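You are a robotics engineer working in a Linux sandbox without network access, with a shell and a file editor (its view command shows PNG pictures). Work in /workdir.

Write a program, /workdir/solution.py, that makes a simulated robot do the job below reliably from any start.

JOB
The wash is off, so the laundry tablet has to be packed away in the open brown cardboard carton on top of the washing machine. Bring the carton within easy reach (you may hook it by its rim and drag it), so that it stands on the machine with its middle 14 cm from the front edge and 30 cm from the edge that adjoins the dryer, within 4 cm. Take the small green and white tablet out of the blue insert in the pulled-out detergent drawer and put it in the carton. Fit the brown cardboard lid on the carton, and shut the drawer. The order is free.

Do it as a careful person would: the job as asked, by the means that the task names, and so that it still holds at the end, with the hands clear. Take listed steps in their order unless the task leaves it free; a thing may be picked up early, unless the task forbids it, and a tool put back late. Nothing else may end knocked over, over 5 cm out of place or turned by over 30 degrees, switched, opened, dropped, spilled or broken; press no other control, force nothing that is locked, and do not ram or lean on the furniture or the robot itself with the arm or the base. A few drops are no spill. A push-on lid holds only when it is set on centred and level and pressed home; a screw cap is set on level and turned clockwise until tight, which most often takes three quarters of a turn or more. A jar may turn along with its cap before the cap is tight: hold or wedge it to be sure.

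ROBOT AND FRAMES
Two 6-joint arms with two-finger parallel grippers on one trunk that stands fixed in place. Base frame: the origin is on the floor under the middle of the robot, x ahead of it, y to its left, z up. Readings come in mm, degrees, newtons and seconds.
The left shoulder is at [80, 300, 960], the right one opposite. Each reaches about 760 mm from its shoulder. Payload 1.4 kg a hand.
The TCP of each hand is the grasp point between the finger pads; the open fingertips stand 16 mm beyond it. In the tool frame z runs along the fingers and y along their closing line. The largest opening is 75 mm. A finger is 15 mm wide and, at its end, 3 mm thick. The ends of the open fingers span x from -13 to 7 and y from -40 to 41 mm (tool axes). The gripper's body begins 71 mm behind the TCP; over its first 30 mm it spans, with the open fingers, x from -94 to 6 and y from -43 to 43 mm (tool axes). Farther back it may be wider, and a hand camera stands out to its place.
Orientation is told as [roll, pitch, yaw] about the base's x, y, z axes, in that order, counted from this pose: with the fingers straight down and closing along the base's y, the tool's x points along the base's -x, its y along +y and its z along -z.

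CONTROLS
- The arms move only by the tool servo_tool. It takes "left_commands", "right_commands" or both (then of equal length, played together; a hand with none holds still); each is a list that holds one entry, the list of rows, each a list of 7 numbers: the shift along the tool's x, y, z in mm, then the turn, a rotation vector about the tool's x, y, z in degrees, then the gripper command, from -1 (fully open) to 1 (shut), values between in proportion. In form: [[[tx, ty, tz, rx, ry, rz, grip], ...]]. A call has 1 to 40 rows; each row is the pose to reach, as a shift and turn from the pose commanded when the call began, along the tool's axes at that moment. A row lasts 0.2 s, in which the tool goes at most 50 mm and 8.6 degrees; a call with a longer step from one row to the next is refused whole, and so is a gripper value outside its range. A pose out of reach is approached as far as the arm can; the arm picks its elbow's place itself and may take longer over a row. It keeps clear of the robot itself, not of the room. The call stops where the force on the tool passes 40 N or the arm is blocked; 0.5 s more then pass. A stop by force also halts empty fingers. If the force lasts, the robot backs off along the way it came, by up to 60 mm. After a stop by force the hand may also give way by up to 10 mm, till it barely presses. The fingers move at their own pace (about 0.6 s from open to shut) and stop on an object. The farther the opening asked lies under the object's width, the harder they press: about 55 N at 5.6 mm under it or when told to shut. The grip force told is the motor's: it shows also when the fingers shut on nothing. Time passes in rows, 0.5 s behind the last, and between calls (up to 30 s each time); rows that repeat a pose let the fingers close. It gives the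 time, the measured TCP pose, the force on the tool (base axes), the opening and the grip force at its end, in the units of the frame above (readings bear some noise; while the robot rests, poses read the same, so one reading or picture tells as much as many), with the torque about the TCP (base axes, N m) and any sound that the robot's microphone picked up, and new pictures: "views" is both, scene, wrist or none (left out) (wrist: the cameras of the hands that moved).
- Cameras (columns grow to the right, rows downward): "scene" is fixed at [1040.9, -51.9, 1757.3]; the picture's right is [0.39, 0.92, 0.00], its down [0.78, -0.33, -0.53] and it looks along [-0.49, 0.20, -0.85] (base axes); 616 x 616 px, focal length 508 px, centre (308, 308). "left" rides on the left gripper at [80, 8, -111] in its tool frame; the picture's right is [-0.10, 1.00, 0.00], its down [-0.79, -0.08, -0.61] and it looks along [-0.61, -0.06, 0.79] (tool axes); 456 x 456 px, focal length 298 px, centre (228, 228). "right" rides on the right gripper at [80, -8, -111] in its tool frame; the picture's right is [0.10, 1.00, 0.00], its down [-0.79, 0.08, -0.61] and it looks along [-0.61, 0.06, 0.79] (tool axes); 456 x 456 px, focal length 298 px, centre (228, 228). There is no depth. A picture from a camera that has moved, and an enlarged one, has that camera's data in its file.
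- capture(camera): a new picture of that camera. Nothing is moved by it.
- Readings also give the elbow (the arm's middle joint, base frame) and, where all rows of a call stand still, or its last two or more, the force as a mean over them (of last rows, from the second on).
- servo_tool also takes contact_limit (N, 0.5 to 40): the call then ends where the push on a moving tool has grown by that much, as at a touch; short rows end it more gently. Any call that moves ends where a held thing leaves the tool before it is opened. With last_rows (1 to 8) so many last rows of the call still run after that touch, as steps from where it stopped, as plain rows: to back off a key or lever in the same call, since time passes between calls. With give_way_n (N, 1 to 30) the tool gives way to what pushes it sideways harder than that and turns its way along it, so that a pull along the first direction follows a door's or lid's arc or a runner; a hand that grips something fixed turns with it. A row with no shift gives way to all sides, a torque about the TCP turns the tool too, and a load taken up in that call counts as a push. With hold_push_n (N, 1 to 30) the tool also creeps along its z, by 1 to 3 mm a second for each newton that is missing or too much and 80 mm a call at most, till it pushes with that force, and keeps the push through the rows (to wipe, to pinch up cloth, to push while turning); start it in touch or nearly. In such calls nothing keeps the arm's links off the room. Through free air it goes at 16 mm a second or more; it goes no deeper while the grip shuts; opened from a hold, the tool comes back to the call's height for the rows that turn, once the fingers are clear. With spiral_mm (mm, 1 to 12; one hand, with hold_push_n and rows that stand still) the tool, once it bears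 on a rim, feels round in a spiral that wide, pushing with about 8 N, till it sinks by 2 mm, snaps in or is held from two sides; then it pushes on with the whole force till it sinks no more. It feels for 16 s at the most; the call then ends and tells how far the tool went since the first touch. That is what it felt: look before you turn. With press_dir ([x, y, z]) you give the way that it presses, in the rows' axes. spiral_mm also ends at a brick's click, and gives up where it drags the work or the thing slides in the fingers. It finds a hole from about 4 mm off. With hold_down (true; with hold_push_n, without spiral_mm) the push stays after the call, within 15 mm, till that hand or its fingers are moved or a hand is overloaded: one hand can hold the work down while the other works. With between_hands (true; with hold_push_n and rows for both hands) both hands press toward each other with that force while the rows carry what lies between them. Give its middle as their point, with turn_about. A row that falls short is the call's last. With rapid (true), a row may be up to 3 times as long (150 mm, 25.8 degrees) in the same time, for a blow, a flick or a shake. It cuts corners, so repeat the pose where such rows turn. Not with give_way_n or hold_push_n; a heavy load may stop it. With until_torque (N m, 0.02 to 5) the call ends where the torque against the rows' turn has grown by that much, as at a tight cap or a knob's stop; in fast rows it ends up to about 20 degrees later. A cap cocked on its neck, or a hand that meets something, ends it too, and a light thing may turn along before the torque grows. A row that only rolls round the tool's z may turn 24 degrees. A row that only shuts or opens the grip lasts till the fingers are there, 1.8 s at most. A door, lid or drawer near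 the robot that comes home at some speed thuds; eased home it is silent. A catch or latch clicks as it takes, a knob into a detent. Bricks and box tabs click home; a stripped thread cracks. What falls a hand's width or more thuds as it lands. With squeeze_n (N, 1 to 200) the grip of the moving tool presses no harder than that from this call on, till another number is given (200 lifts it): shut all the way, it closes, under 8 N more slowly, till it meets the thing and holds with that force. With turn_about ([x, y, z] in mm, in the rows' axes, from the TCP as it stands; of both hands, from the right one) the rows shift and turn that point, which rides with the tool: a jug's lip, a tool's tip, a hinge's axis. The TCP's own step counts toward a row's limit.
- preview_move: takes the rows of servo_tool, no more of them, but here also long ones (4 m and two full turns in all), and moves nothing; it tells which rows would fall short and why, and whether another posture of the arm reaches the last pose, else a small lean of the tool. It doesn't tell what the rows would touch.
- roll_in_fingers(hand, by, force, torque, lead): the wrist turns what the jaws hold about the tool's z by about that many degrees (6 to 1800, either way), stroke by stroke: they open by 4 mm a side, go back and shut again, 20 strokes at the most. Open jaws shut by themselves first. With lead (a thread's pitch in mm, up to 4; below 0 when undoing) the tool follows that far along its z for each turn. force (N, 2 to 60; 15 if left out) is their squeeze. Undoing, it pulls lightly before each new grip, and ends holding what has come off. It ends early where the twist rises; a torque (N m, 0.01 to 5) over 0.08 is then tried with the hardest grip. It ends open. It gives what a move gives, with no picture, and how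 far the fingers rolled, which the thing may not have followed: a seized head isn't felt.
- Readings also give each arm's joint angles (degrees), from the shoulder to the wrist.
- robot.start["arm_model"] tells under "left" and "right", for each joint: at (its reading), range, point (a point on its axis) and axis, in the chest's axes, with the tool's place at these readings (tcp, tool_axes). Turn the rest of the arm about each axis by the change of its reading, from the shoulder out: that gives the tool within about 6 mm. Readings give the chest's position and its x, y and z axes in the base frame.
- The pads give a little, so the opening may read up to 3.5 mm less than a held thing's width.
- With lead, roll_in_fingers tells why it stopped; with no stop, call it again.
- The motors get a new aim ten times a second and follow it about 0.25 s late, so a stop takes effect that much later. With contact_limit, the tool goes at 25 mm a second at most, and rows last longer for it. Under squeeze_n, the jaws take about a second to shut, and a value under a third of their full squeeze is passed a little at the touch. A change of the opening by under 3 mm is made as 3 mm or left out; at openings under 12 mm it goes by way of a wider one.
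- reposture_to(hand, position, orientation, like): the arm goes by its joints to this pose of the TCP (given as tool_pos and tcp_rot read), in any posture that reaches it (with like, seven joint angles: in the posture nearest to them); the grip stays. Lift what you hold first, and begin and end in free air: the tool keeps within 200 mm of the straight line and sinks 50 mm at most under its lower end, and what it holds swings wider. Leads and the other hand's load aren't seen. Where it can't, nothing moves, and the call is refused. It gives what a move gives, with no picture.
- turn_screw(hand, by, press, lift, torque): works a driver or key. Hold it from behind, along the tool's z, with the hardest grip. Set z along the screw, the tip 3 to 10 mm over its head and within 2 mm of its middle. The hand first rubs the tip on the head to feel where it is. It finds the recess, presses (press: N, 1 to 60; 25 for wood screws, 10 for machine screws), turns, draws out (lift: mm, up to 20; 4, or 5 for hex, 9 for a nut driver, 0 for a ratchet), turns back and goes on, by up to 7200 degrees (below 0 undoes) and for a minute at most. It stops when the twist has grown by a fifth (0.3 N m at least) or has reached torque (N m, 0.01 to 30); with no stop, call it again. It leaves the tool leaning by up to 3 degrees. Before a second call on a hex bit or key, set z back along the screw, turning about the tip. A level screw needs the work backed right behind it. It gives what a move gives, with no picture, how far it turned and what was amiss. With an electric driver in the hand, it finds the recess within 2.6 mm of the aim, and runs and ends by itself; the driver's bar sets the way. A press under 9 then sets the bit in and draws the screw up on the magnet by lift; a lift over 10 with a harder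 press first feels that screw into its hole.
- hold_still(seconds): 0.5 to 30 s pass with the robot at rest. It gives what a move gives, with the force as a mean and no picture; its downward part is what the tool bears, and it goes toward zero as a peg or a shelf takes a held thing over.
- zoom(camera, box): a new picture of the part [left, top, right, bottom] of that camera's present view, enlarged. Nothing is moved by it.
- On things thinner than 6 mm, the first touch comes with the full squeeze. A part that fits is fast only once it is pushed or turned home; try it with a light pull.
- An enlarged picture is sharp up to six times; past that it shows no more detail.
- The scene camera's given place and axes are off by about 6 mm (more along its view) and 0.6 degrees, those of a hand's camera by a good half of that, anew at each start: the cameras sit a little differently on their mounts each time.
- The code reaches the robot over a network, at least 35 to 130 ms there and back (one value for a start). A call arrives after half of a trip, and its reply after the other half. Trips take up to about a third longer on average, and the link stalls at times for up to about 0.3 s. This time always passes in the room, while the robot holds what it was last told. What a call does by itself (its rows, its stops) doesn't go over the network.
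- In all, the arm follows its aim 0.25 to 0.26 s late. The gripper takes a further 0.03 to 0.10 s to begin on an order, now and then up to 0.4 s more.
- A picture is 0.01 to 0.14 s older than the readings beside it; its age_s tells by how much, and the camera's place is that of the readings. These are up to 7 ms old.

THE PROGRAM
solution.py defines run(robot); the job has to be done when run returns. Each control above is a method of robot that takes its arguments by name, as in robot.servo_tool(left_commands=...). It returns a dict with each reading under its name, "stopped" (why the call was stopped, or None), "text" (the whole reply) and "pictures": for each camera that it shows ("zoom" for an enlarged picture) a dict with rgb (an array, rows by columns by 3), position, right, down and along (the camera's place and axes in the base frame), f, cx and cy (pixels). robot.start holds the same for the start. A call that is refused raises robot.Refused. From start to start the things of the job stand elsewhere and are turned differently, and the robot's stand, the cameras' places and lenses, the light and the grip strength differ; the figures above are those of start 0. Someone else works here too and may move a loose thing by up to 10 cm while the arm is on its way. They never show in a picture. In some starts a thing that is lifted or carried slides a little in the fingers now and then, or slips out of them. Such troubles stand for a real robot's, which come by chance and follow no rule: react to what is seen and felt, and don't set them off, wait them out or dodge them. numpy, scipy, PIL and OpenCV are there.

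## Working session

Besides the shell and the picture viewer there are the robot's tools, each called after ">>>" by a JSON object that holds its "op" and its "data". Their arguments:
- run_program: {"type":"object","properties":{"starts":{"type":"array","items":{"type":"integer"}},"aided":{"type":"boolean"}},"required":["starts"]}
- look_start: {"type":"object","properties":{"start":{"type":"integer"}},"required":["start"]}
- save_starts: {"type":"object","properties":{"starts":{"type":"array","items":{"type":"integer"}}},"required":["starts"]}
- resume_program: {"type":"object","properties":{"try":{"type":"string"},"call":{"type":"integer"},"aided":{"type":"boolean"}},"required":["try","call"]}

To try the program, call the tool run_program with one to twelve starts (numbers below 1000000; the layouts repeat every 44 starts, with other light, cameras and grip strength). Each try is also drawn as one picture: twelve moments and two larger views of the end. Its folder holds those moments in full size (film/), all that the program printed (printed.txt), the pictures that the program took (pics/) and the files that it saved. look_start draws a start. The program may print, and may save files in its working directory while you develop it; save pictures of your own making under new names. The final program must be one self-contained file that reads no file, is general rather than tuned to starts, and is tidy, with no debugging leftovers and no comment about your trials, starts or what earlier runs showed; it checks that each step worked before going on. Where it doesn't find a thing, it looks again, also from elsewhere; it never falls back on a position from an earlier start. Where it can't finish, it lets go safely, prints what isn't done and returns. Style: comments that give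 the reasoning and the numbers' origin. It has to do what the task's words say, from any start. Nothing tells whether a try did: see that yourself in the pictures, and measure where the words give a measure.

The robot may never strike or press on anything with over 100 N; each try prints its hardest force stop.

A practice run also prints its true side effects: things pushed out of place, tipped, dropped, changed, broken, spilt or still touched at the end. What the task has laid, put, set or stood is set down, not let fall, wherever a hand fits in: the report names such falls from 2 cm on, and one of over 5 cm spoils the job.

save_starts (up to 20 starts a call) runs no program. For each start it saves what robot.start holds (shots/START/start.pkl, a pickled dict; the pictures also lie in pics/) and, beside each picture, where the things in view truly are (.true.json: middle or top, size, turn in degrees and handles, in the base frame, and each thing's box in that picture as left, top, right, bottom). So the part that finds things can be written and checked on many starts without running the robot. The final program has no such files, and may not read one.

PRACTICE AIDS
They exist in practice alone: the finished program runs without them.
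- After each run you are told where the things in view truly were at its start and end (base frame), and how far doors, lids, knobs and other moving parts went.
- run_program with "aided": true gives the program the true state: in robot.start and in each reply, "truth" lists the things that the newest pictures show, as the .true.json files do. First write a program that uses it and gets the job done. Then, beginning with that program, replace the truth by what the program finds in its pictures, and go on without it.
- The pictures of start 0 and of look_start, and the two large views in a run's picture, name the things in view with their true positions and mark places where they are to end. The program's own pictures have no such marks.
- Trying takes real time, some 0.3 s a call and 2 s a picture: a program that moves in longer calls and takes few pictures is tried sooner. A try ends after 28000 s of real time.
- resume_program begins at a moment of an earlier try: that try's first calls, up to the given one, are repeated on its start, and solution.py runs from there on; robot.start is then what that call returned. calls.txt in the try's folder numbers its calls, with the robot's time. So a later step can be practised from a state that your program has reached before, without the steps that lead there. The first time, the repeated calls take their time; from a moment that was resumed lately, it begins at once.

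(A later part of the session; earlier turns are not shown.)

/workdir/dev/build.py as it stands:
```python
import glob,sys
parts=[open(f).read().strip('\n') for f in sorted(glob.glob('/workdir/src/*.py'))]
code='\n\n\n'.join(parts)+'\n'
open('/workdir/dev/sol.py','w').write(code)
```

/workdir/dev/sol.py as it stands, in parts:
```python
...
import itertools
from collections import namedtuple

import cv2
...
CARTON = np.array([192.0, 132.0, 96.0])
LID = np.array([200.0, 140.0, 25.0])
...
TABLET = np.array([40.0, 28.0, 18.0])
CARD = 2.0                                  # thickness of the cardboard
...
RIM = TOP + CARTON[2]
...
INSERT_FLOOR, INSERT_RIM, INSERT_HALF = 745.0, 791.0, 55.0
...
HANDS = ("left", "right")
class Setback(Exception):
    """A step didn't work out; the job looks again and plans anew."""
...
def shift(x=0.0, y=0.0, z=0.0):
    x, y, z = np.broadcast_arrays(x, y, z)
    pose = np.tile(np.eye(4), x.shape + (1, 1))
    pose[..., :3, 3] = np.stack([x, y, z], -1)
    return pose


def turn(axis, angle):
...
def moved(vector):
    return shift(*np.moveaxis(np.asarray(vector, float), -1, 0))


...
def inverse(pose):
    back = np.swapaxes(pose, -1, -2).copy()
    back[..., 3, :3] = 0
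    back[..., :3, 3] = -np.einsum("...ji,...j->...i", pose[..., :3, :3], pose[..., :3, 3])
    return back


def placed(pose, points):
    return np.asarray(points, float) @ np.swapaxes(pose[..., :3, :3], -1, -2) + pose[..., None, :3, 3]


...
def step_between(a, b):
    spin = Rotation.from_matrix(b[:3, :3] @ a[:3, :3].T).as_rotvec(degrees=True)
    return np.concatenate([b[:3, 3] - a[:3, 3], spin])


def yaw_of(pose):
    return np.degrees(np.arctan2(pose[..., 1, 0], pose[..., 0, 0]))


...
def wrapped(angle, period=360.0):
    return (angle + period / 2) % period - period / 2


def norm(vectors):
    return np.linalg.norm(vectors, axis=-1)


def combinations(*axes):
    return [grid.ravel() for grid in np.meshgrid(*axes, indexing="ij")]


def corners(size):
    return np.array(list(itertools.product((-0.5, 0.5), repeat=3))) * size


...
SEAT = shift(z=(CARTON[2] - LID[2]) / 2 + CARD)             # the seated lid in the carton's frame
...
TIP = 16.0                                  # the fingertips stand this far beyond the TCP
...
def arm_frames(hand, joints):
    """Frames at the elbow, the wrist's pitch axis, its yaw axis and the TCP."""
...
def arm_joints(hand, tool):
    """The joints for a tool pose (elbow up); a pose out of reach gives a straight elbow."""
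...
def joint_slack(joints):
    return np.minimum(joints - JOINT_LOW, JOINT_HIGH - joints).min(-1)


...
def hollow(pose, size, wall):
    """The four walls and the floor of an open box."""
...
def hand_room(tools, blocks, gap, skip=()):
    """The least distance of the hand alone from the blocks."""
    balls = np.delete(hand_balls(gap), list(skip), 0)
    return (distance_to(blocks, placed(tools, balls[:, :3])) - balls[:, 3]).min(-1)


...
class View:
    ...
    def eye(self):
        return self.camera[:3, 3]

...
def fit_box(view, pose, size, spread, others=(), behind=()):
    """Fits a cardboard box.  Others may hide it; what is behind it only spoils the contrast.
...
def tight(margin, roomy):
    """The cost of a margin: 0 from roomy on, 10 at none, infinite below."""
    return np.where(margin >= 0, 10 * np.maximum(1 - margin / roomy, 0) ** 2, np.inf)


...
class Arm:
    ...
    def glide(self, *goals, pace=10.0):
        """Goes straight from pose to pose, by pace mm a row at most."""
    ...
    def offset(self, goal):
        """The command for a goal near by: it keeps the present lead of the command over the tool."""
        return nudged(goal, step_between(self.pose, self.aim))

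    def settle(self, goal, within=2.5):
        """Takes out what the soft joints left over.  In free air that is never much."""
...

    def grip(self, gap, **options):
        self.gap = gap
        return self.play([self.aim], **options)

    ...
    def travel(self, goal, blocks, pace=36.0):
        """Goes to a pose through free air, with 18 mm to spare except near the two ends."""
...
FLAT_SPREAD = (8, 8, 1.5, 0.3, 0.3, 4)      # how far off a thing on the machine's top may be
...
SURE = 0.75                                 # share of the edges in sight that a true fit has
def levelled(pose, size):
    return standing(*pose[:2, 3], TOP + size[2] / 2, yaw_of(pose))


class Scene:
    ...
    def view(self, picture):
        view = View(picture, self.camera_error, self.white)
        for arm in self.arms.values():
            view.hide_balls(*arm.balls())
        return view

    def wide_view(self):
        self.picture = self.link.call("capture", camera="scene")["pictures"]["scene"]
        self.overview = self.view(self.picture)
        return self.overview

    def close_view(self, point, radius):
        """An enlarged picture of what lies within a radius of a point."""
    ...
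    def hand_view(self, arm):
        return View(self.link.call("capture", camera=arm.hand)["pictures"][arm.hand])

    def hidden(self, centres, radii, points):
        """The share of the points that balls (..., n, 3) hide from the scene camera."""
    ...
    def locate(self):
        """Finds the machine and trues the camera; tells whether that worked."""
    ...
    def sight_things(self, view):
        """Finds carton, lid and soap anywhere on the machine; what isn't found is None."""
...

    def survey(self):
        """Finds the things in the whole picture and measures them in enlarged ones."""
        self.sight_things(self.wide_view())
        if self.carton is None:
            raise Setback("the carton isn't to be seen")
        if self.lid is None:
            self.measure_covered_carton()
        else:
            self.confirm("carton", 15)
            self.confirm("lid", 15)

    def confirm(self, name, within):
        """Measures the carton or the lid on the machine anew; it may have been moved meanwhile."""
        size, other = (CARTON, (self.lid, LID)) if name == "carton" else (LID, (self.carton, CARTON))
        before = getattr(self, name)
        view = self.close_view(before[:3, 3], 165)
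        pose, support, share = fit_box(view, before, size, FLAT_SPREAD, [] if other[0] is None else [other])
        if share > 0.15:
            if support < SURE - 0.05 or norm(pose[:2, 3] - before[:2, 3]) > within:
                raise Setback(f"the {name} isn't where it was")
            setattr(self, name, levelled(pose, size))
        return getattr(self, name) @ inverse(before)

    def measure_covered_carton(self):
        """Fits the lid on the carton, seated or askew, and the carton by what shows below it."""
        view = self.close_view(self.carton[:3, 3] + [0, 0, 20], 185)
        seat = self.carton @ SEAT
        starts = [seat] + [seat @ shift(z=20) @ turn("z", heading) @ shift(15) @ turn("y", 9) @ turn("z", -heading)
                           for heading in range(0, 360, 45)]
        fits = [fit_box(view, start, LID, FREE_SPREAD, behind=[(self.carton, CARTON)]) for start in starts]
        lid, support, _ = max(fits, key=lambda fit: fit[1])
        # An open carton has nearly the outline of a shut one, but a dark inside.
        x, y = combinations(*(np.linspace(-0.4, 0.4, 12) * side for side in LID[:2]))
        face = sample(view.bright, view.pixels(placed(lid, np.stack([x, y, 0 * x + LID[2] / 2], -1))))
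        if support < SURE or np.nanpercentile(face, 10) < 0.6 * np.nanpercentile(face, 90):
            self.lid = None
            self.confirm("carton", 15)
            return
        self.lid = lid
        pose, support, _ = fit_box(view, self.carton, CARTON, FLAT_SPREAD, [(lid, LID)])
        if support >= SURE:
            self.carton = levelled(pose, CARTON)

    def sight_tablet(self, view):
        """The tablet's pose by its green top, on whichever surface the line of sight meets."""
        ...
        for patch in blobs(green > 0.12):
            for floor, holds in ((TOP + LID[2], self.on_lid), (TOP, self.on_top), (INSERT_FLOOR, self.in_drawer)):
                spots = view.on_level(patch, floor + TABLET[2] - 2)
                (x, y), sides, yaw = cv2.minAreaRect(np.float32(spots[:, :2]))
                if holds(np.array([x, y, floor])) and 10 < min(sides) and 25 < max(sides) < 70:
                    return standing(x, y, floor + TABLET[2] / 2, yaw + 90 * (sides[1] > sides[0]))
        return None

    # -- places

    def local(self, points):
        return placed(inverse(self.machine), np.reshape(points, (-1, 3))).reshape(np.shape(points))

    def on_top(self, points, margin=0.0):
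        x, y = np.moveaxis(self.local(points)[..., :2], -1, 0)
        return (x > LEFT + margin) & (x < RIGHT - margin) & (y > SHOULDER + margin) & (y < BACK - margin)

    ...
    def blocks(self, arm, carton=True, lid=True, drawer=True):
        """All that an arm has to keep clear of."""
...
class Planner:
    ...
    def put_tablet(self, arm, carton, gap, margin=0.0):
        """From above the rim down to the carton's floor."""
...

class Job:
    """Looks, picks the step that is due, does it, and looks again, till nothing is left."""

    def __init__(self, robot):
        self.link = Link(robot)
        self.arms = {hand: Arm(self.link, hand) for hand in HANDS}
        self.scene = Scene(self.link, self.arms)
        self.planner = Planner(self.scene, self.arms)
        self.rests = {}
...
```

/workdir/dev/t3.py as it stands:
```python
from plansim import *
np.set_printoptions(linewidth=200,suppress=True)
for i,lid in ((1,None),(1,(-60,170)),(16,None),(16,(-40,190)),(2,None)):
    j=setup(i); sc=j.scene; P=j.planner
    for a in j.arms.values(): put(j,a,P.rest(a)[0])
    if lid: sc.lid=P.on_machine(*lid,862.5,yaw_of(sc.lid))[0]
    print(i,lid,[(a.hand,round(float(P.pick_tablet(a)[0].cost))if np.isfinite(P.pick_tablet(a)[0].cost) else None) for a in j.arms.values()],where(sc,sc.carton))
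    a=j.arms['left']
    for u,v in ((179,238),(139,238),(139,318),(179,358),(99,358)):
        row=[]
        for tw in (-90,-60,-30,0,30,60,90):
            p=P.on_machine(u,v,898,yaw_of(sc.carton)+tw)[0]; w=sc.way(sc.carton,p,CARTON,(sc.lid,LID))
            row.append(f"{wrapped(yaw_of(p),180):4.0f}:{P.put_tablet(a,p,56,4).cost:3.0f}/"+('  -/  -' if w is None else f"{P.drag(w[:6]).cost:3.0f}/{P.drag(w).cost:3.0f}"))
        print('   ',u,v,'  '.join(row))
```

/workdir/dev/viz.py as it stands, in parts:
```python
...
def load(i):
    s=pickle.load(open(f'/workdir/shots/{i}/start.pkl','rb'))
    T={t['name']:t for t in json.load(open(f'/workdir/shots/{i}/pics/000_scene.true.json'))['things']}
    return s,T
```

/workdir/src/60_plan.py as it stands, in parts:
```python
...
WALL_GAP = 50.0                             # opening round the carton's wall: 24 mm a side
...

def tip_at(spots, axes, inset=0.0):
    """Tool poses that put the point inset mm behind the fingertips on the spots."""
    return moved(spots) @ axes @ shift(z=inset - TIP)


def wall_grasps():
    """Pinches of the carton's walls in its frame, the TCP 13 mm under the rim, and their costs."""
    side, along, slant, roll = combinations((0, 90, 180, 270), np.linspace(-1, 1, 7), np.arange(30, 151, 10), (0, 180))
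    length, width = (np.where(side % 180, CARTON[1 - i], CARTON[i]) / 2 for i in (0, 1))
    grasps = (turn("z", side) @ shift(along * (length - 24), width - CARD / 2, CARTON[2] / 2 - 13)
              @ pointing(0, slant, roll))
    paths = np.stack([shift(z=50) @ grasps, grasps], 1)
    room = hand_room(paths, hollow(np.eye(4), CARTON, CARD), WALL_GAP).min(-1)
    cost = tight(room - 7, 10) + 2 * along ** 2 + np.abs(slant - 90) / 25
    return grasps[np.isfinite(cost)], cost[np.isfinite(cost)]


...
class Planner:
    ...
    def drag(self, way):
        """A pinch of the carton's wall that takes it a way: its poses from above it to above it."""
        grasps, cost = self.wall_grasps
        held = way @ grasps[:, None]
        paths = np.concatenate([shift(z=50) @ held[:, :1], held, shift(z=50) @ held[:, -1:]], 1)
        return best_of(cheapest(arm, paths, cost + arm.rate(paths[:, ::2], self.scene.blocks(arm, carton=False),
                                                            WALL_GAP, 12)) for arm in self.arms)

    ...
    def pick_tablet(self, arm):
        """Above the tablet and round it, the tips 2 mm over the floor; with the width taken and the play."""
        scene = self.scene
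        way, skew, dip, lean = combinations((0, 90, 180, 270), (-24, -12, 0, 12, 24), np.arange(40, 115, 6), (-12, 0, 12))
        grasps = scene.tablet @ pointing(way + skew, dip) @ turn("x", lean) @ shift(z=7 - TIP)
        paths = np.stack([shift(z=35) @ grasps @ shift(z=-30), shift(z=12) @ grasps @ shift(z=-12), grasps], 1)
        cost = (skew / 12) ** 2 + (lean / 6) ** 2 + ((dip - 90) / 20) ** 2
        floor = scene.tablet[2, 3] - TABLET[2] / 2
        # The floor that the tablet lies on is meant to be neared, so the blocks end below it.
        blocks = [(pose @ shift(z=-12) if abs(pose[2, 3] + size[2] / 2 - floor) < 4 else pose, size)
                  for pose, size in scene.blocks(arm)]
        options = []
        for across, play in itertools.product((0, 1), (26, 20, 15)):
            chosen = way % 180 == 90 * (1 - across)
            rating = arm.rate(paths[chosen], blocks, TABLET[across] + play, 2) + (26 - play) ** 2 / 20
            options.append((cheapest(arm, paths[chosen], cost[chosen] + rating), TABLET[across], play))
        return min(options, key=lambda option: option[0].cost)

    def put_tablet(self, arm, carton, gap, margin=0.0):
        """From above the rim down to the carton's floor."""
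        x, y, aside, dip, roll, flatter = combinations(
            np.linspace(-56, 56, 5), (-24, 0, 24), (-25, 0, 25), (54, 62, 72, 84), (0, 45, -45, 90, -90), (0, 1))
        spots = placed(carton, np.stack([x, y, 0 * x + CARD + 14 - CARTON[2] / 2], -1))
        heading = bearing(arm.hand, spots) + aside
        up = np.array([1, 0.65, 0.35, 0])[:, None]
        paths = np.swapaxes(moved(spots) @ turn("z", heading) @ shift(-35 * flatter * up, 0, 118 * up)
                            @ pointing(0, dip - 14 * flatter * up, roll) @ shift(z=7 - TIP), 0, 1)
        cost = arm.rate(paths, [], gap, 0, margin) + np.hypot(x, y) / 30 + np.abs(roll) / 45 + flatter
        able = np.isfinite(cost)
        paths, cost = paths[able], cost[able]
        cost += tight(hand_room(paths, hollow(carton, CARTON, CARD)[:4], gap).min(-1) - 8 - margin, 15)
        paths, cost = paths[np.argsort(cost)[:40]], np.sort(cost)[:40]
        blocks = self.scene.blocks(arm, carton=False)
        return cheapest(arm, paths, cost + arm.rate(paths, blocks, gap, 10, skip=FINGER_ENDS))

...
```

```bash
cd /workdir && python3 - <<'EOF'
def sub(f,a,b):
    s=open(f).read(); assert a in s,(f,a); open(f,'w').write(s.replace(a,b))
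f='src/60_plan.py'
sub(f,'np.linspace(-1, 1, 7), np.arange(30, 151, 10), (0, 180))','np.linspace(-1, 1, 9), np.arange(21, 160, 6), (0, 180))')
sub(f,'''    paths = np.stack([shift(z=50) @ grasps, grasps], 1)
    room = hand_room(paths, hollow(np.eye(4), CARTON, CARD), WALL_GAP).min(-1)
    cost = tight(room - 7, 10)''','''    room = hand_room(grasps, hollow(np.eye(4), CARTON, CARD), WALL_GAP)
    cost = tight(room - 6, 12)''')
sub(f,'[shift(z=50) @ held[:, :1], held, shift(z=50) @ held[:, -1:]]','[backed(held[:, :1], 55, 12), held, backed(held[:, -1:], 55, 12)]')
sub(f,'''def tip_at(''','''def backed(tools, back, up):
    return shift(z=up) @ tools @ shift(z=-back)


def tip_at(''')
sub(f,'[shift(z=35) @ grasps @ shift(z=-30), shift(z=12) @ grasps @ shift(z=-12), grasps]','[backed(grasps, 30, 35), backed(grasps, 12, 14), grasps]')
sub(f,'CARD + 14 - CARTON','CARD + 18 - CARTON')
sub(f,'118 * up','114 * up')
sub(f,'(54, 62, 72, 84)','(52, 58, 65, 74, 84)')
EOF
python3 dev/build.py && cd dev && export OMP_NUM_THREADS=1 && python3 t3.py && python3 plansim.py '[1,2,5,16,26,42,13,43,28,3]' | sed 's/ q\[[^]]*\]//g'
```

```text
1 None [('left', 10), ('right', 5)] (289,335,-84)
    179 238    6:inf/  -/  -    36:inf/  3/  5    66:inf/  4/  4   -84:inf/  -/  -   -54:inf/  -/  -   -24:inf/  2/  5     6:inf/  -/  -
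    139 238    6:inf/  -/  -    36:inf/  3/  3    66:inf/  -/  -   -84:inf/  -/  -   -54:inf/  -/  -   -24:inf/  -/  -     6:inf/  -/  -
    139 318    6:inf/  -/  -    36: 18/  -/  -    66:  8/  -/  -   -84: 10/  -/  -   -54: 19/  -/  -   -24:inf/  -/  -     6:inf/  -/  -
    179 358    6:inf/  -/  -    36:inf/  -/  -    66:inf/  -/  -   -84:inf/  -/  -   -54: 13/  -/  -   -24:inf/  -/  -     6:inf/  -/  -
    99 358    6:inf/  -/  -    36:inf/  -/  -    66: 10/  -/  -   -84:  8/  -/  -   -54: 10/  -/  -   -24:inf/  -/  -     6:inf/  -/  -
1 (-60, 170) [('left', 10), ('right', 7)] (289,335,-84)
    179 238    6:inf/  3/ 12    36:inf/  3/  3    66:inf/  3/  3   -84:inf/  3/  3   -54:inf/  2/  2   -24:inf/  2/  5     6:inf/  2/inf
    139 238    6:inf/  -/  -    36:inf/  -/  -    66:inf/  -/  -   -84:inf/  2/  2   -54:inf/  2/  2   -24:inf/  2/  4     6:inf/  -/  -
    139 318    6:inf/  3/inf    36: 14/  3/  3    66:  8/  3/  3   -84: 10/  3/  3   -54: 11/  2/  2   -24:inf/  2/  2     6:inf/  2/inf
    179 358    6:inf/  3/inf    36:inf/  3/  3    66:inf/  3/  3   -84:inf/  3/  3   -54: 13/  3/  3   -24:inf/  2/  2     6:inf/  2/inf
    99 358    6:inf/  3/inf    36:inf/  3/  3    66: 10/  3/  3   -84:  8/  2/  2   -54:  9/  2/  2   -24: 12/  2/  2     6:inf/  2/inf
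16 None [('left', 14), ('right', 5)] (329,439,2)
    179 238  -88:inf/  -/  -   -58:inf/  -/  -   -28:inf/  -/  -     2:inf/  -/  -    32:inf/  -/  -    62:inf/  -/  -   -88:inf/  -/  -
    139 238  -88: 24/  -/  -   -58:inf/  -/  -   -28:inf/  -/  -     2:inf/  -/  -    32:inf/  -/  -    62:inf/  -/  -   -88: 24/  -/  -
    139 318  -88: 13/  -/  -   -58:inf/  -/  -   -28:inf/  -/  -     2:inf/  -/  -    32:inf/  -/  -    62: 11/  -/  -   -88: 13/  -/  -
    179 358  -88: 21/  -/  -   -58: 26/  3/  3   -28:inf/  -/  -     2:inf/  -/  -    32:inf/  -/  -    62:inf/  -/  -   -88: 21/  -/  -
    99 358  -88:inf/  -/  -   -58:inf/  -/  -   -28:inf/  -/  -     2:inf/  -/  -    32:inf/  -/  -    62:  9/  -/  -   -88:inf/  -/  -
16 (-40, 190) [('left', 14), ('right', 5)] (329,439,2)
    179 238  -88:inf/  3/inf   -58:inf/  3/  3   -28:inf/  -/  -     2:inf/  -/  -    32:inf/  -/  -    62:inf/  -/  -   -88:inf/  3/inf
    139 238  -88: 24/  -/  -   -58:inf/  -/  -   -28:inf/  -/  -     2:inf/  -/  -    32:inf/  -/  -    62:inf/  -/  -   -88: 24/  -/  -
    139 318  -88: 13/  -/  -   -58:inf/  3/  3   -28:inf/  3/  3     2:inf/  -/  -    32:inf/  3/  4    62: 11/  -/  -   -88: 13/  -/  -
    179 358  -88: 21/  3/inf   -58: 26/  3/  3   -28:inf/  3/  3     2:inf/  3/  3    32:inf/  3/  3    62:inf/  3/  5   -88: 21/  3/inf
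    99 358  -88:inf/  -/  -   -58:inf/  3/  3   -28:inf/  3/  3     2:inf/  -/  -    32:inf/  -/  -    62:  9/  -/  -   -88:inf/  -/  -
2 None [('left', None), ('right', 7)] (221,357,-37)
    179 238   53:inf/inf/inf    83:inf/inf/inf   -67:inf/  6/ 10   -37:inf/  5/  5    -7:inf/  4/  4    23:inf/  5/inf    53:inf/ 19/inf
    139 238   53:inf/inf/inf    83:inf/ 21/inf   -67:inf/  9/ 10   -37:inf/  4/  4    -7:inf/  6/  6    23:inf/ 12/inf    53:inf/ 10/inf
    139 318   53:inf/  -/  -    83:inf/ 20/inf   -67:inf/  -/  -   -37:inf/  -/  -    -7:inf/  -/  -    23:inf/  -/  -    53:inf/  -/  -
    179 358   53:inf/inf/inf    83:inf/inf/inf   -67:inf/  6/inf   -37:inf/  5/  5    -7:inf/  4/  4    23:inf/  4/ 13    53:inf/ 11/inf
    99 358   53: 30/  -/  -    83:inf/  -/  -   -67:inf/  -/  -   -37:inf/  -/  -    -7:inf/  -/  -    23:inf/  -/  -    53: 30/  -/  -
1 3s carton(289,335,-84) lid(13,388,-34) M[454.  -8.] | slide 11 (-60,170,-34) l c0 dip78 | drag 11 (139,318,-84) l c3 dip33 | pick w40+20 l c10 dip76 put l c6 dip65 | drawer r c6 dip20 v0.88 | drag 11 (179,238,-68) l c1 dip57 | LID r c8 dip12 off 2 G[-40. -67.]
2 0s carton(221,357,-37) lid(-35,415,-75) M[ 554. -108.] | slide 11 (-40,170,-75) l c1 dip65 | FAIL no way is found to bring tablet and carton together
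5 2s carton(274,482,-6) lid(2,400,-50) M[593.  38.] | slide 11 (-60,170,-50) r c26 dip31 | drag 11 (219,238,24) r c2 dip33 | pick w40+20 r c16 dip52 put r c5 dip65 | drawer l c2 dip10 v0.97 | drag 11 (179,238,-9) r c2 dip51 | LID r c7 dip3 off 6 G[ 97. -56.]
16 2s carton(329,439,2) lid(13,241,44) M[ 454. -108.] | drag 11 (139,478,-28) l c3 dip21 | pick w40+20 l c14 dip58 put l c10 dip65 | drawer r c6 dip30 v0.87 | slide 11 (-57,370,44) l c0 dip78 | drag 11 (179,238,-14) l c2 dip45 | LID r c6 dip12 off 3 G[ 97. -10.]
26 0s carton(201,410,-3) lid(-23,469,71) M[ 554. -108.] | slide 11 (-40,190,71) l c1 dip65 | FAIL no way is found to bring tablet and carton together
42 2s carton(327,373,-51) lid(13,379,-38) M[454.  -8.] | drag 11 (139,198,69) l c4 dip33 | pick w40+20 l c10 dip76 put l c8 dip65 | drawer r c5 dip20 v0.88 | slide 11 (-57,340,-38) l c0 dip78 | drag 11 (179,238,-54) l c2 dip51 | LID r c5 dip12 off 3 G[-39. -67.]
13 3s carton(254,316,20) lid(5,286,46) M[ 504. -108.] | slide 11 (-40,190,46) l c0 dip78 | drag 8 (146,373,62) l c2 dip33 | pick w40+20 l c17 dip52 put l c14 dip52 | drawer r c6 dip30 v0.87 | drag 11 (179,238,76) l c2 dip33 | LID r c9 dip12 off 2 G[-97.  41.]
43 1s carton(281,457,51) lid(-12,440,-22) M[454.  -8.] | drag 11 (179,238,51) l c2 dip33 | pick w40+20 l c10 dip76 put l c10 dip58 | drawer r c5 dip20 v0.88 | slide 11 (-57,370,-22) l c0 dip78 | LID l c14 dip12 off 2 G[-87. -67.]
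28 1s carton(330,443,-18) lid(13,409,-63) M[404. -58.] | drag 11 (179,238,-48) l c2 dip39 | pick w40+20 l c9 dip82 put l c8 dip58 | drawer r c6 dip30 v0.87 | slide 11 (10,154,-63) l c0 dip78 | LID r c11 dip12 off 4 G[ 65. -67.]
3 1s carton(268,416,8) lid(-12,257,73) M[404. -58.] | pick w40+20 l c9 dip82 put l c11 dip58 | drawer r c6 dip30 v0.87 | slide 11 (-57,370,73) l c0 dip78 | drag 11 (179,238,8) l c2 dip51 | LID r c9 dip12 off 6 G[-97.  43.]
```

```bash
cd /workdir && python3 - <<'EOF'
def sub(f,a,b):
    s=open(f).read(); assert a in s,(f,a); open(f,'w').write(s.replace(a,b))
f='src/50_scene.py'
s=open(f).read()
a=s.index('    def survey(self):'); b=s.index('    def measure_covered_carton')
s=s[:a]+'''    def survey(self):
        """Finds the things in the whole picture and measures them in enlarged ones."""
        self.sight_things(self.wide_view())
        if self.carton is None:
            raise Setback("the carton isn't to be seen")
        if self.lid is None:
            self.measure_covered_carton()
        if self.lid is None:
            raise Setback("the lid isn't to be seen")
        if not self.covered:
            carton = self.measure(self.carton, CARTON, FLAT_SPREAD, [(self.lid, LID)])
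            lid = self.measure(self.lid, LID, FLAT_SPREAD, [(self.carton, CARTON)])
            if carton is None or lid is None:
                raise Setback("a closer look doesn't bear out the carton and the lid")
            self.carton, self.lid = levelled(carton, CARTON), levelled(lid, LID)

    @property
    def covered(self):
        return self.lid is not None and self.lid[2, 3] > RIM - LID[2]

    def measure(self, guess, size, spread, others=(), behind=()):
        """A box's pose from an enlarged picture: None if it isn't there, the guess if it is hidden."""
        pose, support, share = fit_box(self.close_view(guess[:3, 3], 165), guess, size, spread, others, behind)
        if share < 0.15:
            return guess
        return pose if support >= SURE - 0.05 else None

    def stands_still(self, pose, size, others=(), behind=()):
        """Whether a box is still where it was; someone may have moved it meanwhile."""
        now = self.measure(pose, size, FLAT_SPREAD, others, behind)
        return now is not None and norm(placed(now, corners(size)) - placed(pose, corners(size))).max() < 12

'''+s[b:]
s=s.replace('''            self.lid = None
            self.confirm("carton", 15)
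            return
''','''            return
''')
open(f,'w').write(s)
sub('src/10_head.py','from collections import namedtuple','from collections import namedtuple\nfrom contextlib import contextmanager')
EOF
cat >> src/70_job.py <<'EOF'

    # -- between the steps

    def stand_back(self, choice=0):
        """Folds the arms away, out of the camera's sight; another choice gives it another view."""
        for arm in self.arms.values():
            if (arm.hand, choice) not in self.rests:
                poses = self.planner.rest(arm)
                self.rests[arm.hand, choice] = poses[3 * choice % len(poses)]
            rest = self.rests[arm.hand, choice]
            if norm(step_between(arm.aim, rest)) > 1:
                arm.travel(rest, self.scene.blocks(arm))

    def get_bearings(self):
        """The hands start low over the things; they rise by the shoulder alone before they swing."""
        scene = self.scene
        for _ in range(3):
            for arm in self.arms.values():
                arm.glide(arm_frames(arm.hand, arm_joints(arm.hand, arm.aim) - [0, 14, 0, 0, 0, 0])[3], pace=25)
            if scene.locate():
                scene.sight_things(scene.overview)
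                self.stand_back()
                if scene.locate():
                    return
        raise Setback("the machine with its open drawer isn't to be seen")

    def look(self):
        scene = self.scene
        scene.survey()
        if not self.packed:
            scene.find_tablet()

    @contextmanager
    def visit(self, arm, before, gap, leave):
        """Brings the hand before a thing and, whatever happens there, takes it away empty."""
        arm.grip(gap)
        arm.travel(before, self.scene.blocks(arm))
        try:
            yield
        finally:
            if arm.gap != gap:
                arm.grip(gap)
            arm.glide(leave(arm.aim), pace=15)

    # -- the steps

    def drag_carton(self, plan, way):
        arm, scene = plan.arm, self.scene
        before, *held, _ = plan.poses
        with self.visit(arm, before, WALL_GAP, lambda tool: backed(tool, 55, 14)):
            if not scene.stands_still(scene.carton, CARTON, [(scene.lid, LID)]):
                raise Setback("the carton has been moved")
            arm.settle(before)
            arm.reach(held[0])
            arm.grip(0, squeeze_n=CARD_SQUEEZE)
            scene.carton = way[-1]
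            arm.glide(*(arm.offset(pose) for pose in held), pace=14)
            arm.settle(held[-1], within=4)

    def slide(self, plan, way):
        """Slides the lid under a fingertip.  It lags and creeps, so the camera sees it home."""
        arm, scene = plan.arm, self.scene
        before, *touch, _ = plan.poses
        others = [(scene.carton, CARTON)]
        with self.visit(arm, before, 0, lambda tool: shift(z=PRESS_DEPTH + 30) @ tool):
            if not scene.stands_still(scene.lid, LID, others):
                raise Setback("the lid has been moved")
            arm.reach(shift(z=14) @ touch[0])
            pressing = [shift(z=-PRESS_DEPTH) @ arm.offset(pose) for pose in touch]
            arm.glide(pressing[0], pace=7)
            for legs in (pressing, None, None, None):
                start = arm.pose[:3, 3]
                arm.glide(*legs or [moved(miss) @ arm.aim], pace=12)
                scene.lid = moved((arm.pose[:3, 3] - start) * [0.95, 0.95, 0]) @ scene.lid
                seen = scene.measure(scene.lid, LID, (12, 12, 1.5, 0.3, 0.3, 7), others)
                if seen is None:
                    break
                scene.lid = levelled(seen, LID)
                miss = way[-1, :3, 3] - scene.lid[:3, 3]
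                if not 4 < norm(miss) < 70:
                    break

    def pack_tablet(self, plan, width, play):
        arm, scene = plan.arm, self.scene
        above, *down = plan.poses
        arm.grip(width + play)
        arm.travel(above, scene.blocks(arm))
        arm.settle(above)
        # The hand's camera shares the hand's error, so it tells best where the fingers must go.
        seen = scene.sight_tablet(scene.hand_view(arm))
        if seen is None:
            raise Setback("the hand's camera doesn't see the tablet")
        fix = seen[:3, 3] - scene.tablet[:3, 3]
        print("hand fix", fix.round(1), wrapped(yaw_of(seen) - yaw_of(scene.tablet), 180).round())
        arm.reach(*(moved(fix) @ pose for pose in down))
        arm.grip(0, squeeze_n=TABLET_SQUEEZE)
        if abs(arm.opening - width) > 6:
            arm.grip(width + play)
        arm.glide(*(arm.offset(moved(fix) @ pose) for pose in plan.poses[-2::-1]))
        if abs(arm.opening - width) > 6:
            raise Setback("the fingers missed the tablet")
        arm.load = np.array([[0, 0, TIP - 7, 20.0]])
        entry, *down = self.planner.put_tablet(arm, scene.carton, width + 16).poses
        arm.travel(entry, scene.blocks(arm), pace=28)
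        if not scene.stands_still(scene.carton, CARTON, [(scene.lid, LID)]):
            raise Setback("the carton has been moved")
        arm.settle(entry)
        arm.reach(*down)
        self.packed = abs(arm.opening - width) < 6
        arm.grip(width + 14)
        arm.load = arm.load[:0]
        arm.glide(*(arm.offset(pose) for pose in [*down[-2::-1], entry]), pace=12)

    def shut_drawer(self, plan):
        arm, scene = plan.arm, self.scene
        before, touch, _, home = plan.poses
        inward = scene.machine[:3, 1]
        with self.visit(arm, before, 0, lambda tool: moved(-45 * inward) @ arm.offset(arm.pose)):
            arm.settle(before)
            print(arm.glide(arm.offset(home), pace=9)["text"])
            for _ in range(7):
                start = arm.pose[:3, 3]
                reply = arm.glide(moved(8 * inward) @ arm.aim, pace=4)
                short = (home[:3, 3] - arm.pose[:3, 3]) @ inward
                print("drawer", short.round(1), (arm.force @ inward).round(1), [k for k in reply if "left" not in k and "right" not in k])
                if -arm.force @ inward > 26:
                    break
            arm.glide(arm.pose)
            scene.drawer_out = 0 if short < 12 else short

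    def put_lid_on(self, pick, grasp):
        arm, scene = pick.arm, self.scene
        before, on, lifted = pick.poses
        grasps, fittings, _ = self.planner.lid_grasps
        carton = [(scene.carton, CARTON)]
        arm.grip(62)
        arm.travel(before, scene.blocks(arm))
        if not scene.stands_still(scene.lid, LID, carton):
            raise Setback("the lid has been moved")
        arm.settle(before)
        arm.reach(on)
        arm.grip(0, squeeze_n=LID_SQUEEZE)
        if abs(arm.opening - LID[2]) > 6:
            arm.grip(62)
            arm.glide(arm.offset(before))
            raise Setback("the fingers missed the lid")
        arm.glide(arm.offset(lifted))
        lid = scene.measure(arm.pose @ inverse(grasps[grasp]), LID, (9, 9, 12, 6, 6, 5), carton)
        if lid is None:
            raise Setback("the lid isn't to be seen in the hand")
        held = inverse(arm.pose) @ lid
        print("held", step_between(inverse(grasps[grasp]), held).round(1))
        x, y = combinations(np.linspace(-88, 88, 8), np.linspace(-58, 58, 6))
        arm.load = np.insert(placed(held, np.stack([x, y, 0 * x], -1)), 3, 15, 1)
        ways = scene.carton @ turn("z", np.array([0, 180]))[:, None] @ fittings[grasp]
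        way = ways[np.argmax(joint_slack(arm_joints(arm.hand, ways @ inverse(held))).min(-1))]
        hover = way[0] @ inverse(held)
        arm.travel(hover, scene.blocks(arm, lid=False), pace=25)
        arm.settle(hover)
        lid = scene.measure(arm.pose @ held, LID, (5, 5, 5, 2, 2, 2), behind=carton)
        if lid is not None:
            print("held change", step_between(arm.pose @ held, lid).round(1))
            held = inverse(arm.pose) @ lid
        _, hung, drawn, levelled_ = way @ inverse(held)
        arm.reach(shift(z=22) @ hung)
        arm.reach(hung)
        scene.close_view(scene.carton[:3, 3], 165)
        arm.reach(drawn)
        scene.close_view(scene.carton[:3, 3], 165)
        arm.reach(levelled_)
        scene.close_view(scene.carton[:3, 3], 165)
        arm.grip(36)
        arm.load = arm.load[:0]
        scene.close_view(scene.carton[:3, 3], 165)
        away = -arm.aim[:3, 2] * [1, 1, 0]
        arm.glide(moved(45 * away) @ arm.aim, pace=5)
        scene.lid = scene.carton @ SEAT

    def work(self):
        self.get_bearings()
        setbacks = 0
        for _ in range(30):
            try:
                self.stand_back()
                self.look()
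                step = self.next_step()
                if step is None:
                    return
                action, *arguments = step
                action(*arguments)
            except Setback as setback:
                print("setback:", setback)
                setbacks += 1
                if setbacks > 2:
                    return


def run(robot):
    Job(robot).work()
EOF
python3 - <<'EOF'
def sub(f,a,b):
    s=open(f).read(); assert a in s,(f,a); open(f,'w').write(s.replace(a,b))
sub('/workdir/src/70_job.py','''class Job:''','''CARD_SQUEEZE, LID_SQUEEZE, TABLET_SQUEEZE = 15.0, 22.0, 20.0    # N; gentle, yet well over the weights
PRESS_DEPTH = 13.0                          # the arm gives about 0.6 N/mm, so this presses with 8 N


class Job:''')
sub('/workdir/src/40_motion.py','''    def grip(self''','''    def reach(self, *goals):
        """Goes slowly through poses near by and settles on the last."""
        self.glide(*(self.offset(goal) for goal in goals), pace=8)
        self.settle(goals[-1])

    def grip(self''')
sub('/workdir/src/50_scene.py','''    # -- places''','''    def find_tablet(self):
        """Looks into the insert, then all over the machine."""
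        insert = self.machine @ shift(z=INSERT_FLOOR + TABLET[2] / 2) @ turn("z", 90)
        self.tablet = self.sight_tablet(self.close_view(insert[:3, 3], 100))
        if self.tablet is None:
            self.tablet = self.sight_tablet(self.overview)
        if self.tablet is None:
            self.tablet = insert

    # -- places''')
EOF
cat > dev/wrap.py <<'EOF'
"development wrapper: logs the calls, the steps and the truth; restores the state on a resume"
import sys,pickle,glob,os,time,traceback
import numpy as np
import sol
from sol import *
np.set_printoptions(linewidth=220,suppress=True)
NAMES={'keepsake box':'carton','keepsake box lid':'lid','laundry tablet':'tablet','washing machine detergent drawer':'drawer'}
class Proxy:
    def __init__(s,robot): s.r=robot; s.start=robot.start; s.Refused=robot.Refused; s.log=[]; s.T={}; s.n=0; s.job=None; s.note(robot.start); s.trace=open('trace.txt','w')
    def note(s,r):
        ch=[]
        for t in r.get('truth',[]) or []:
            k=NAMES.get(t['name'])
            if k:
                v=(t.get('centre'),t.get('yaw'),t.get('tilt'))
                if k not in s.T or v!=(s.T[k].get('centre'),s.T[k].get('yaw'),s.T[k].get('tilt')): ch.append(f"{k} {v}")
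                s.T[k]=t
        return ch
    def __getattr__(s,name):
        def f(**k):
            r=getattr(s.r,name)(**k); s.n+=1; s.log.append((name,k,r)); ch=s.note(r)
            who=[x.name for x in traceback.extract_stack() if x.filename.endswith('sol.py')][2:-1]
            line=f"{s.n} {'.'.join(who)} "
            for h in HANDS:
                if h+'_commands' in k:
                    extra=[l for l in r['text'].split('\n') if not l.startswith(('left_','right_','chest','time_s')) and 'joints allow' not in l]
                    line+=f"{h[0]} x{len(k[h+'_commands'][0])} t{r['time_s']} {r[h+'_tool_pos']} {r[h+'_tcp_rot']} F{r[h+'_wrist_force']} gap {r[h+'_finger_gap']} {r[h+'_grip_force']} {r['stopped'] or ''} {extra or ''}"
            print(line,*ch,file=s.trace,flush=True)
            return r
        return f
def err(p,t,period=180):
    if p is None or t is None: return None
    return np.append(p[:3,3]-t['centre'],wrapped(yaw_of(p)-t['yaw'],period)).round(1).tolist()
def where(sc,p): return None if p is None else f"({sc.local(p[:3,3])[0]:.0f},{sc.local(p[:3,3])[1]:.0f},{wrapped(yaw_of(p)-yaw_of(sc.machine),180):.0f})"
SC=('camera_error','white','machine','carton','lid','soap','tablet','drawer_out')
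def run(robot,verbose=True):
    P=Proxy(robot); job=Job(P); sc=job.scene; states={}
    ns=job.next_step
    def key(r): return (round(r['time_s'],1),*r['left_tool_pos'],*r['right_tool_pos'])
    def next_step():
        states[key(job.link.readings)]=pickle.dumps(({k:getattr(sc,k) for k in SC},{k:v for k,v in job.__dict__.items() if k not in('link','arms','scene','planner','next_step','get_bearings')},{h:(a.aim,a.gap) for h,a in job.arms.items()}))
        pickle.dump(states,open('states.pkl','wb'))
        t=time.process_time(); st=ns()
        e=' '.join(f"{k}{err(getattr(sc,k),P.T.get(k))}" for k in ('carton','lid','tablet') if k in P.T and not(k=='tablet' and job.packed))
        d=''
        if st and len(st)>1 and isinstance(st[1],Plan) and st[1].arm:
            d=f"{st[1].arm.hand} c{st[1].cost:.0f} dip{np.degrees(np.arcsin(-st[1].poses[1][2,2])):.0f}"
            if len(st)>2 and isinstance(st[2],np.ndarray) and st[2].ndim==3: d+=' to '+where(sc,st[2][-1])
        print(f"[{P.n}] C{where(sc,sc.carton)} L{where(sc,sc.lid)} {e} -> {st and st[0].__name__} {d} {time.process_time()-t:.0f}s")
        return st
    job.next_step=next_step
    if robot.start['time_s']>1:
        for f in sorted(glob.glob('/workdir/runs/*/states.pkl')):
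            old=pickle.load(open(f,'rb'))
            if key(robot.start) in old:
                a,b,c=pickle.loads(old[key(robot.start)]); sc.__dict__.update(a); job.__dict__.update(b)
                for h in c: job.arms[h].aim,job.arms[h].gap=c[h]
                job.get_bearings=lambda:None; break
        else: print('NO STATE'); return
    try: job.work()
    finally:
        for n,k,r in P.log:
            for p in r.get('pictures',{}).values(): p['rgb']=np.asarray(p['rgb'])
        pickle.dump(P.log,open('log.pkl','wb'))
EOF
cat > solution.py <<'EOF'
import sys
sys.path.insert(0,'/workdir/dev')
from wrap import run
EOF
python3 dev/build.py && cd dev && python3 -c "import wrap"
```

```text
(no output)
```

>>> {"op": "run_program", "data": {"starts": [0], "aided": true}}

```text
start 0: the program ran to its end; ended at 128 s after 89 calls; force stops 0; side effects: none; picture: runs/008_start0/film.png
truly, at the start (base frame, mm): keepsake box middle [744.0, 394.0, 898.0], turned -14.0 degrees; washing machine top top [590.0, 260.0, 850.0], turned -90.0 degrees; laundry tablet middle [404.0, -58.0, 754.0], turned -90.0 degrees; keepsake box lid middle [388.0, 355.0, 862.0], turned -89.0 degrees; washing machine detergent drawer middle [404.0, -83.0, 763.0], slid to 170.0 (shut 0.0, open 170.0); detergent insert middle [404.0, -58.0, 766.0], turned 0.0 degrees; washing machine programme dial middle [582.0, 19.0, 779.0], turned to 0.0 degrees (shut 0.0, open 300.0); laundry soap bar middle [810.0, 206.0, 864.0], turned -90.0 degrees; washing machine start key middle [777.0, 27.0, 775.0], slid to -0.0 (shut 0.0, open 2.0); washing machine power key middle [832.0, 27.0, 775.0], slid to -0.0 (shut 0.0, open 2.0)
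truly, at the end (base frame, mm): keepsake box middle [584.0, 183.0, 898.0], turned 14.0 degrees; washing machine top top [590.0, 260.0, 850.0], turned -90.0 degrees; laundry tablet middle [612.0, 192.0, 862.0], turned -168.0 degrees; keepsake box lid middle [361.0, 92.0, 859.0], turned -89.0 degrees; washing machine detergent drawer middle [404.0, 87.0, 763.0], slid to 0.0 (shut 0.0, open 170.0); detergent insert middle [405.0, 118.0, 766.0], turned -1.0 degrees
truly, parts that move: washing machine detergent drawer slides from 0 (shut) to 170 (open) mm: 170 at the start, -0 to 170 on the way, 0 at the end; washing machine programme dial turns from 0 (shut) to 300 (open) degrees: 0 at the start, 0 to 0 on the way, 0 at the end; washing machine start key slides from 0 (shut) to 2 (open) mm: -0 at the start, -0 to -0 on the way, -0 at the end; washing machine power key slides from 0 (shut) to 2 (open) mm: -0 at the start, -0 to -0 on the way, -0 at the end; washing machine door turns from 0 (shut) to 125 (open) degrees: 0 at the start, 0 to 0 on the way, 0 at the end; washing machine drum turns from 0 (shut) to 360 (open) degrees: 0 at the start, 0 to 0 on the way, 0 at the end
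[10] C(340,452,-15) L(-18,414,-89) carton[-0.1, 1.2, 0.0, -0.5] lid[-2.0, 2.0, 0.5, 0.5] tablet[1.0, -0.0, 0.0, 0.7] -> drag_carton left c2 dip39 to (179,238,15) 0s
[26] C(179,242,14) L(-18,415,-88) carton[-1.9, 1.9, 0.0, 0.2] lid[-2.2, 2.4, 0.5, 0.6] tablet[1.2, 0.1, 0.0, 0.1] -> pack_tablet left c10 dip82 0s
hand fix [-4.2 -2.1  0. ] 2.0
[47] C(179,242,14) L(-18,415,-88) carton[-1.9, 1.5, 0.0, 0.1] lid[-2.2, 2.3, 0.5, 0.6] -> shut_drawer right c6 dip30 0s
time_s: 84.7
left_tool_pos: [270.7, 299.5, 1089.7]
left_tcp_rot: [0.2, -35.8, -0.5]
left_wrist_force: [1.4, -0.8, 1.9]
left_wrist_torque: [-0.02, -0.04, -0.06]
left_finger_gap: 53.9
left_grip_force: 0.1
left_joint angles: [0.3, -30.6, 0.0, 105.1, 69.7, 90.1, -0.2]
left_elbow: [-54.0, 300.1, 1187.1]
right_tool_pos: [400.9, 5.1, 803.6]
right_tcp_rot: [3.4, -59.1, 86.1]
right_wrist_force: [-3.2, -5.2, 1.7]
right_wrist_torque: [-0.03, 0.11, 0.04]
right_finger_gap: 0.0
right_grip_force: 37.2
right_joint angles: [28.4, 36.1, 0.0, 116.0, -10.6, 40.9, -41.6]
right_elbow: [215.0, -217.1, 1173.1]
right joints allow a turn about the tool's z of: [160.0, -70.0]
chest position: [0.1, -0.1, 960.0]
chest axes: [[1.0, 0.0, 0.0], [0.0, 1.0, 0.0], [0.0, 0.0, 1.0]]
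drawer 9.2 -9.3 ['stopped', 'text', 'time_s', 'chest position', 'chest axes', 'truth', 'pictures']
drawer 8.0 -12.0 ['stopped', 'text', 'time_s', 'chest position', 'chest axes', 'truth', 'pictures']
drawer 7.0 -13.8 ['stopped', 'text', 'time_s', 'chest position', 'chest axes', 'truth', 'pictures']
drawer 3.8 -16.7 ['stopped', 'text', 'time_s', 'chest position', 'chest axes', 'heard', 'truth', 'pictures']
drawer 3.2 -19.6 ['stopped', 'text', 'time_s', 'chest position', 'chest axes', 'truth', 'pictures']
drawer 2.4 -20.5 ['stopped', 'text', 'time_s', 'chest position', 'chest axes', 'truth', 'pictures']
drawer 1.8 -22.5 ['stopped', 'text', 'time_s', 'chest position', 'chest axes', 'truth', 'pictures']
[64] C(178,242,14) L(-18,415,-88) carton[-2.3, 1.9, 0.0, 0.1] lid[-2.3, 2.4, 0.5, 0.6] -> slide left c1 dip78 to (-30,154,-88) 1s
setback: a closer look doesn't bear out the carton and the lid
setback: a closer look doesn't bear out the carton and the lid
setback: a closer look doesn't bear out the carton and the lid
```

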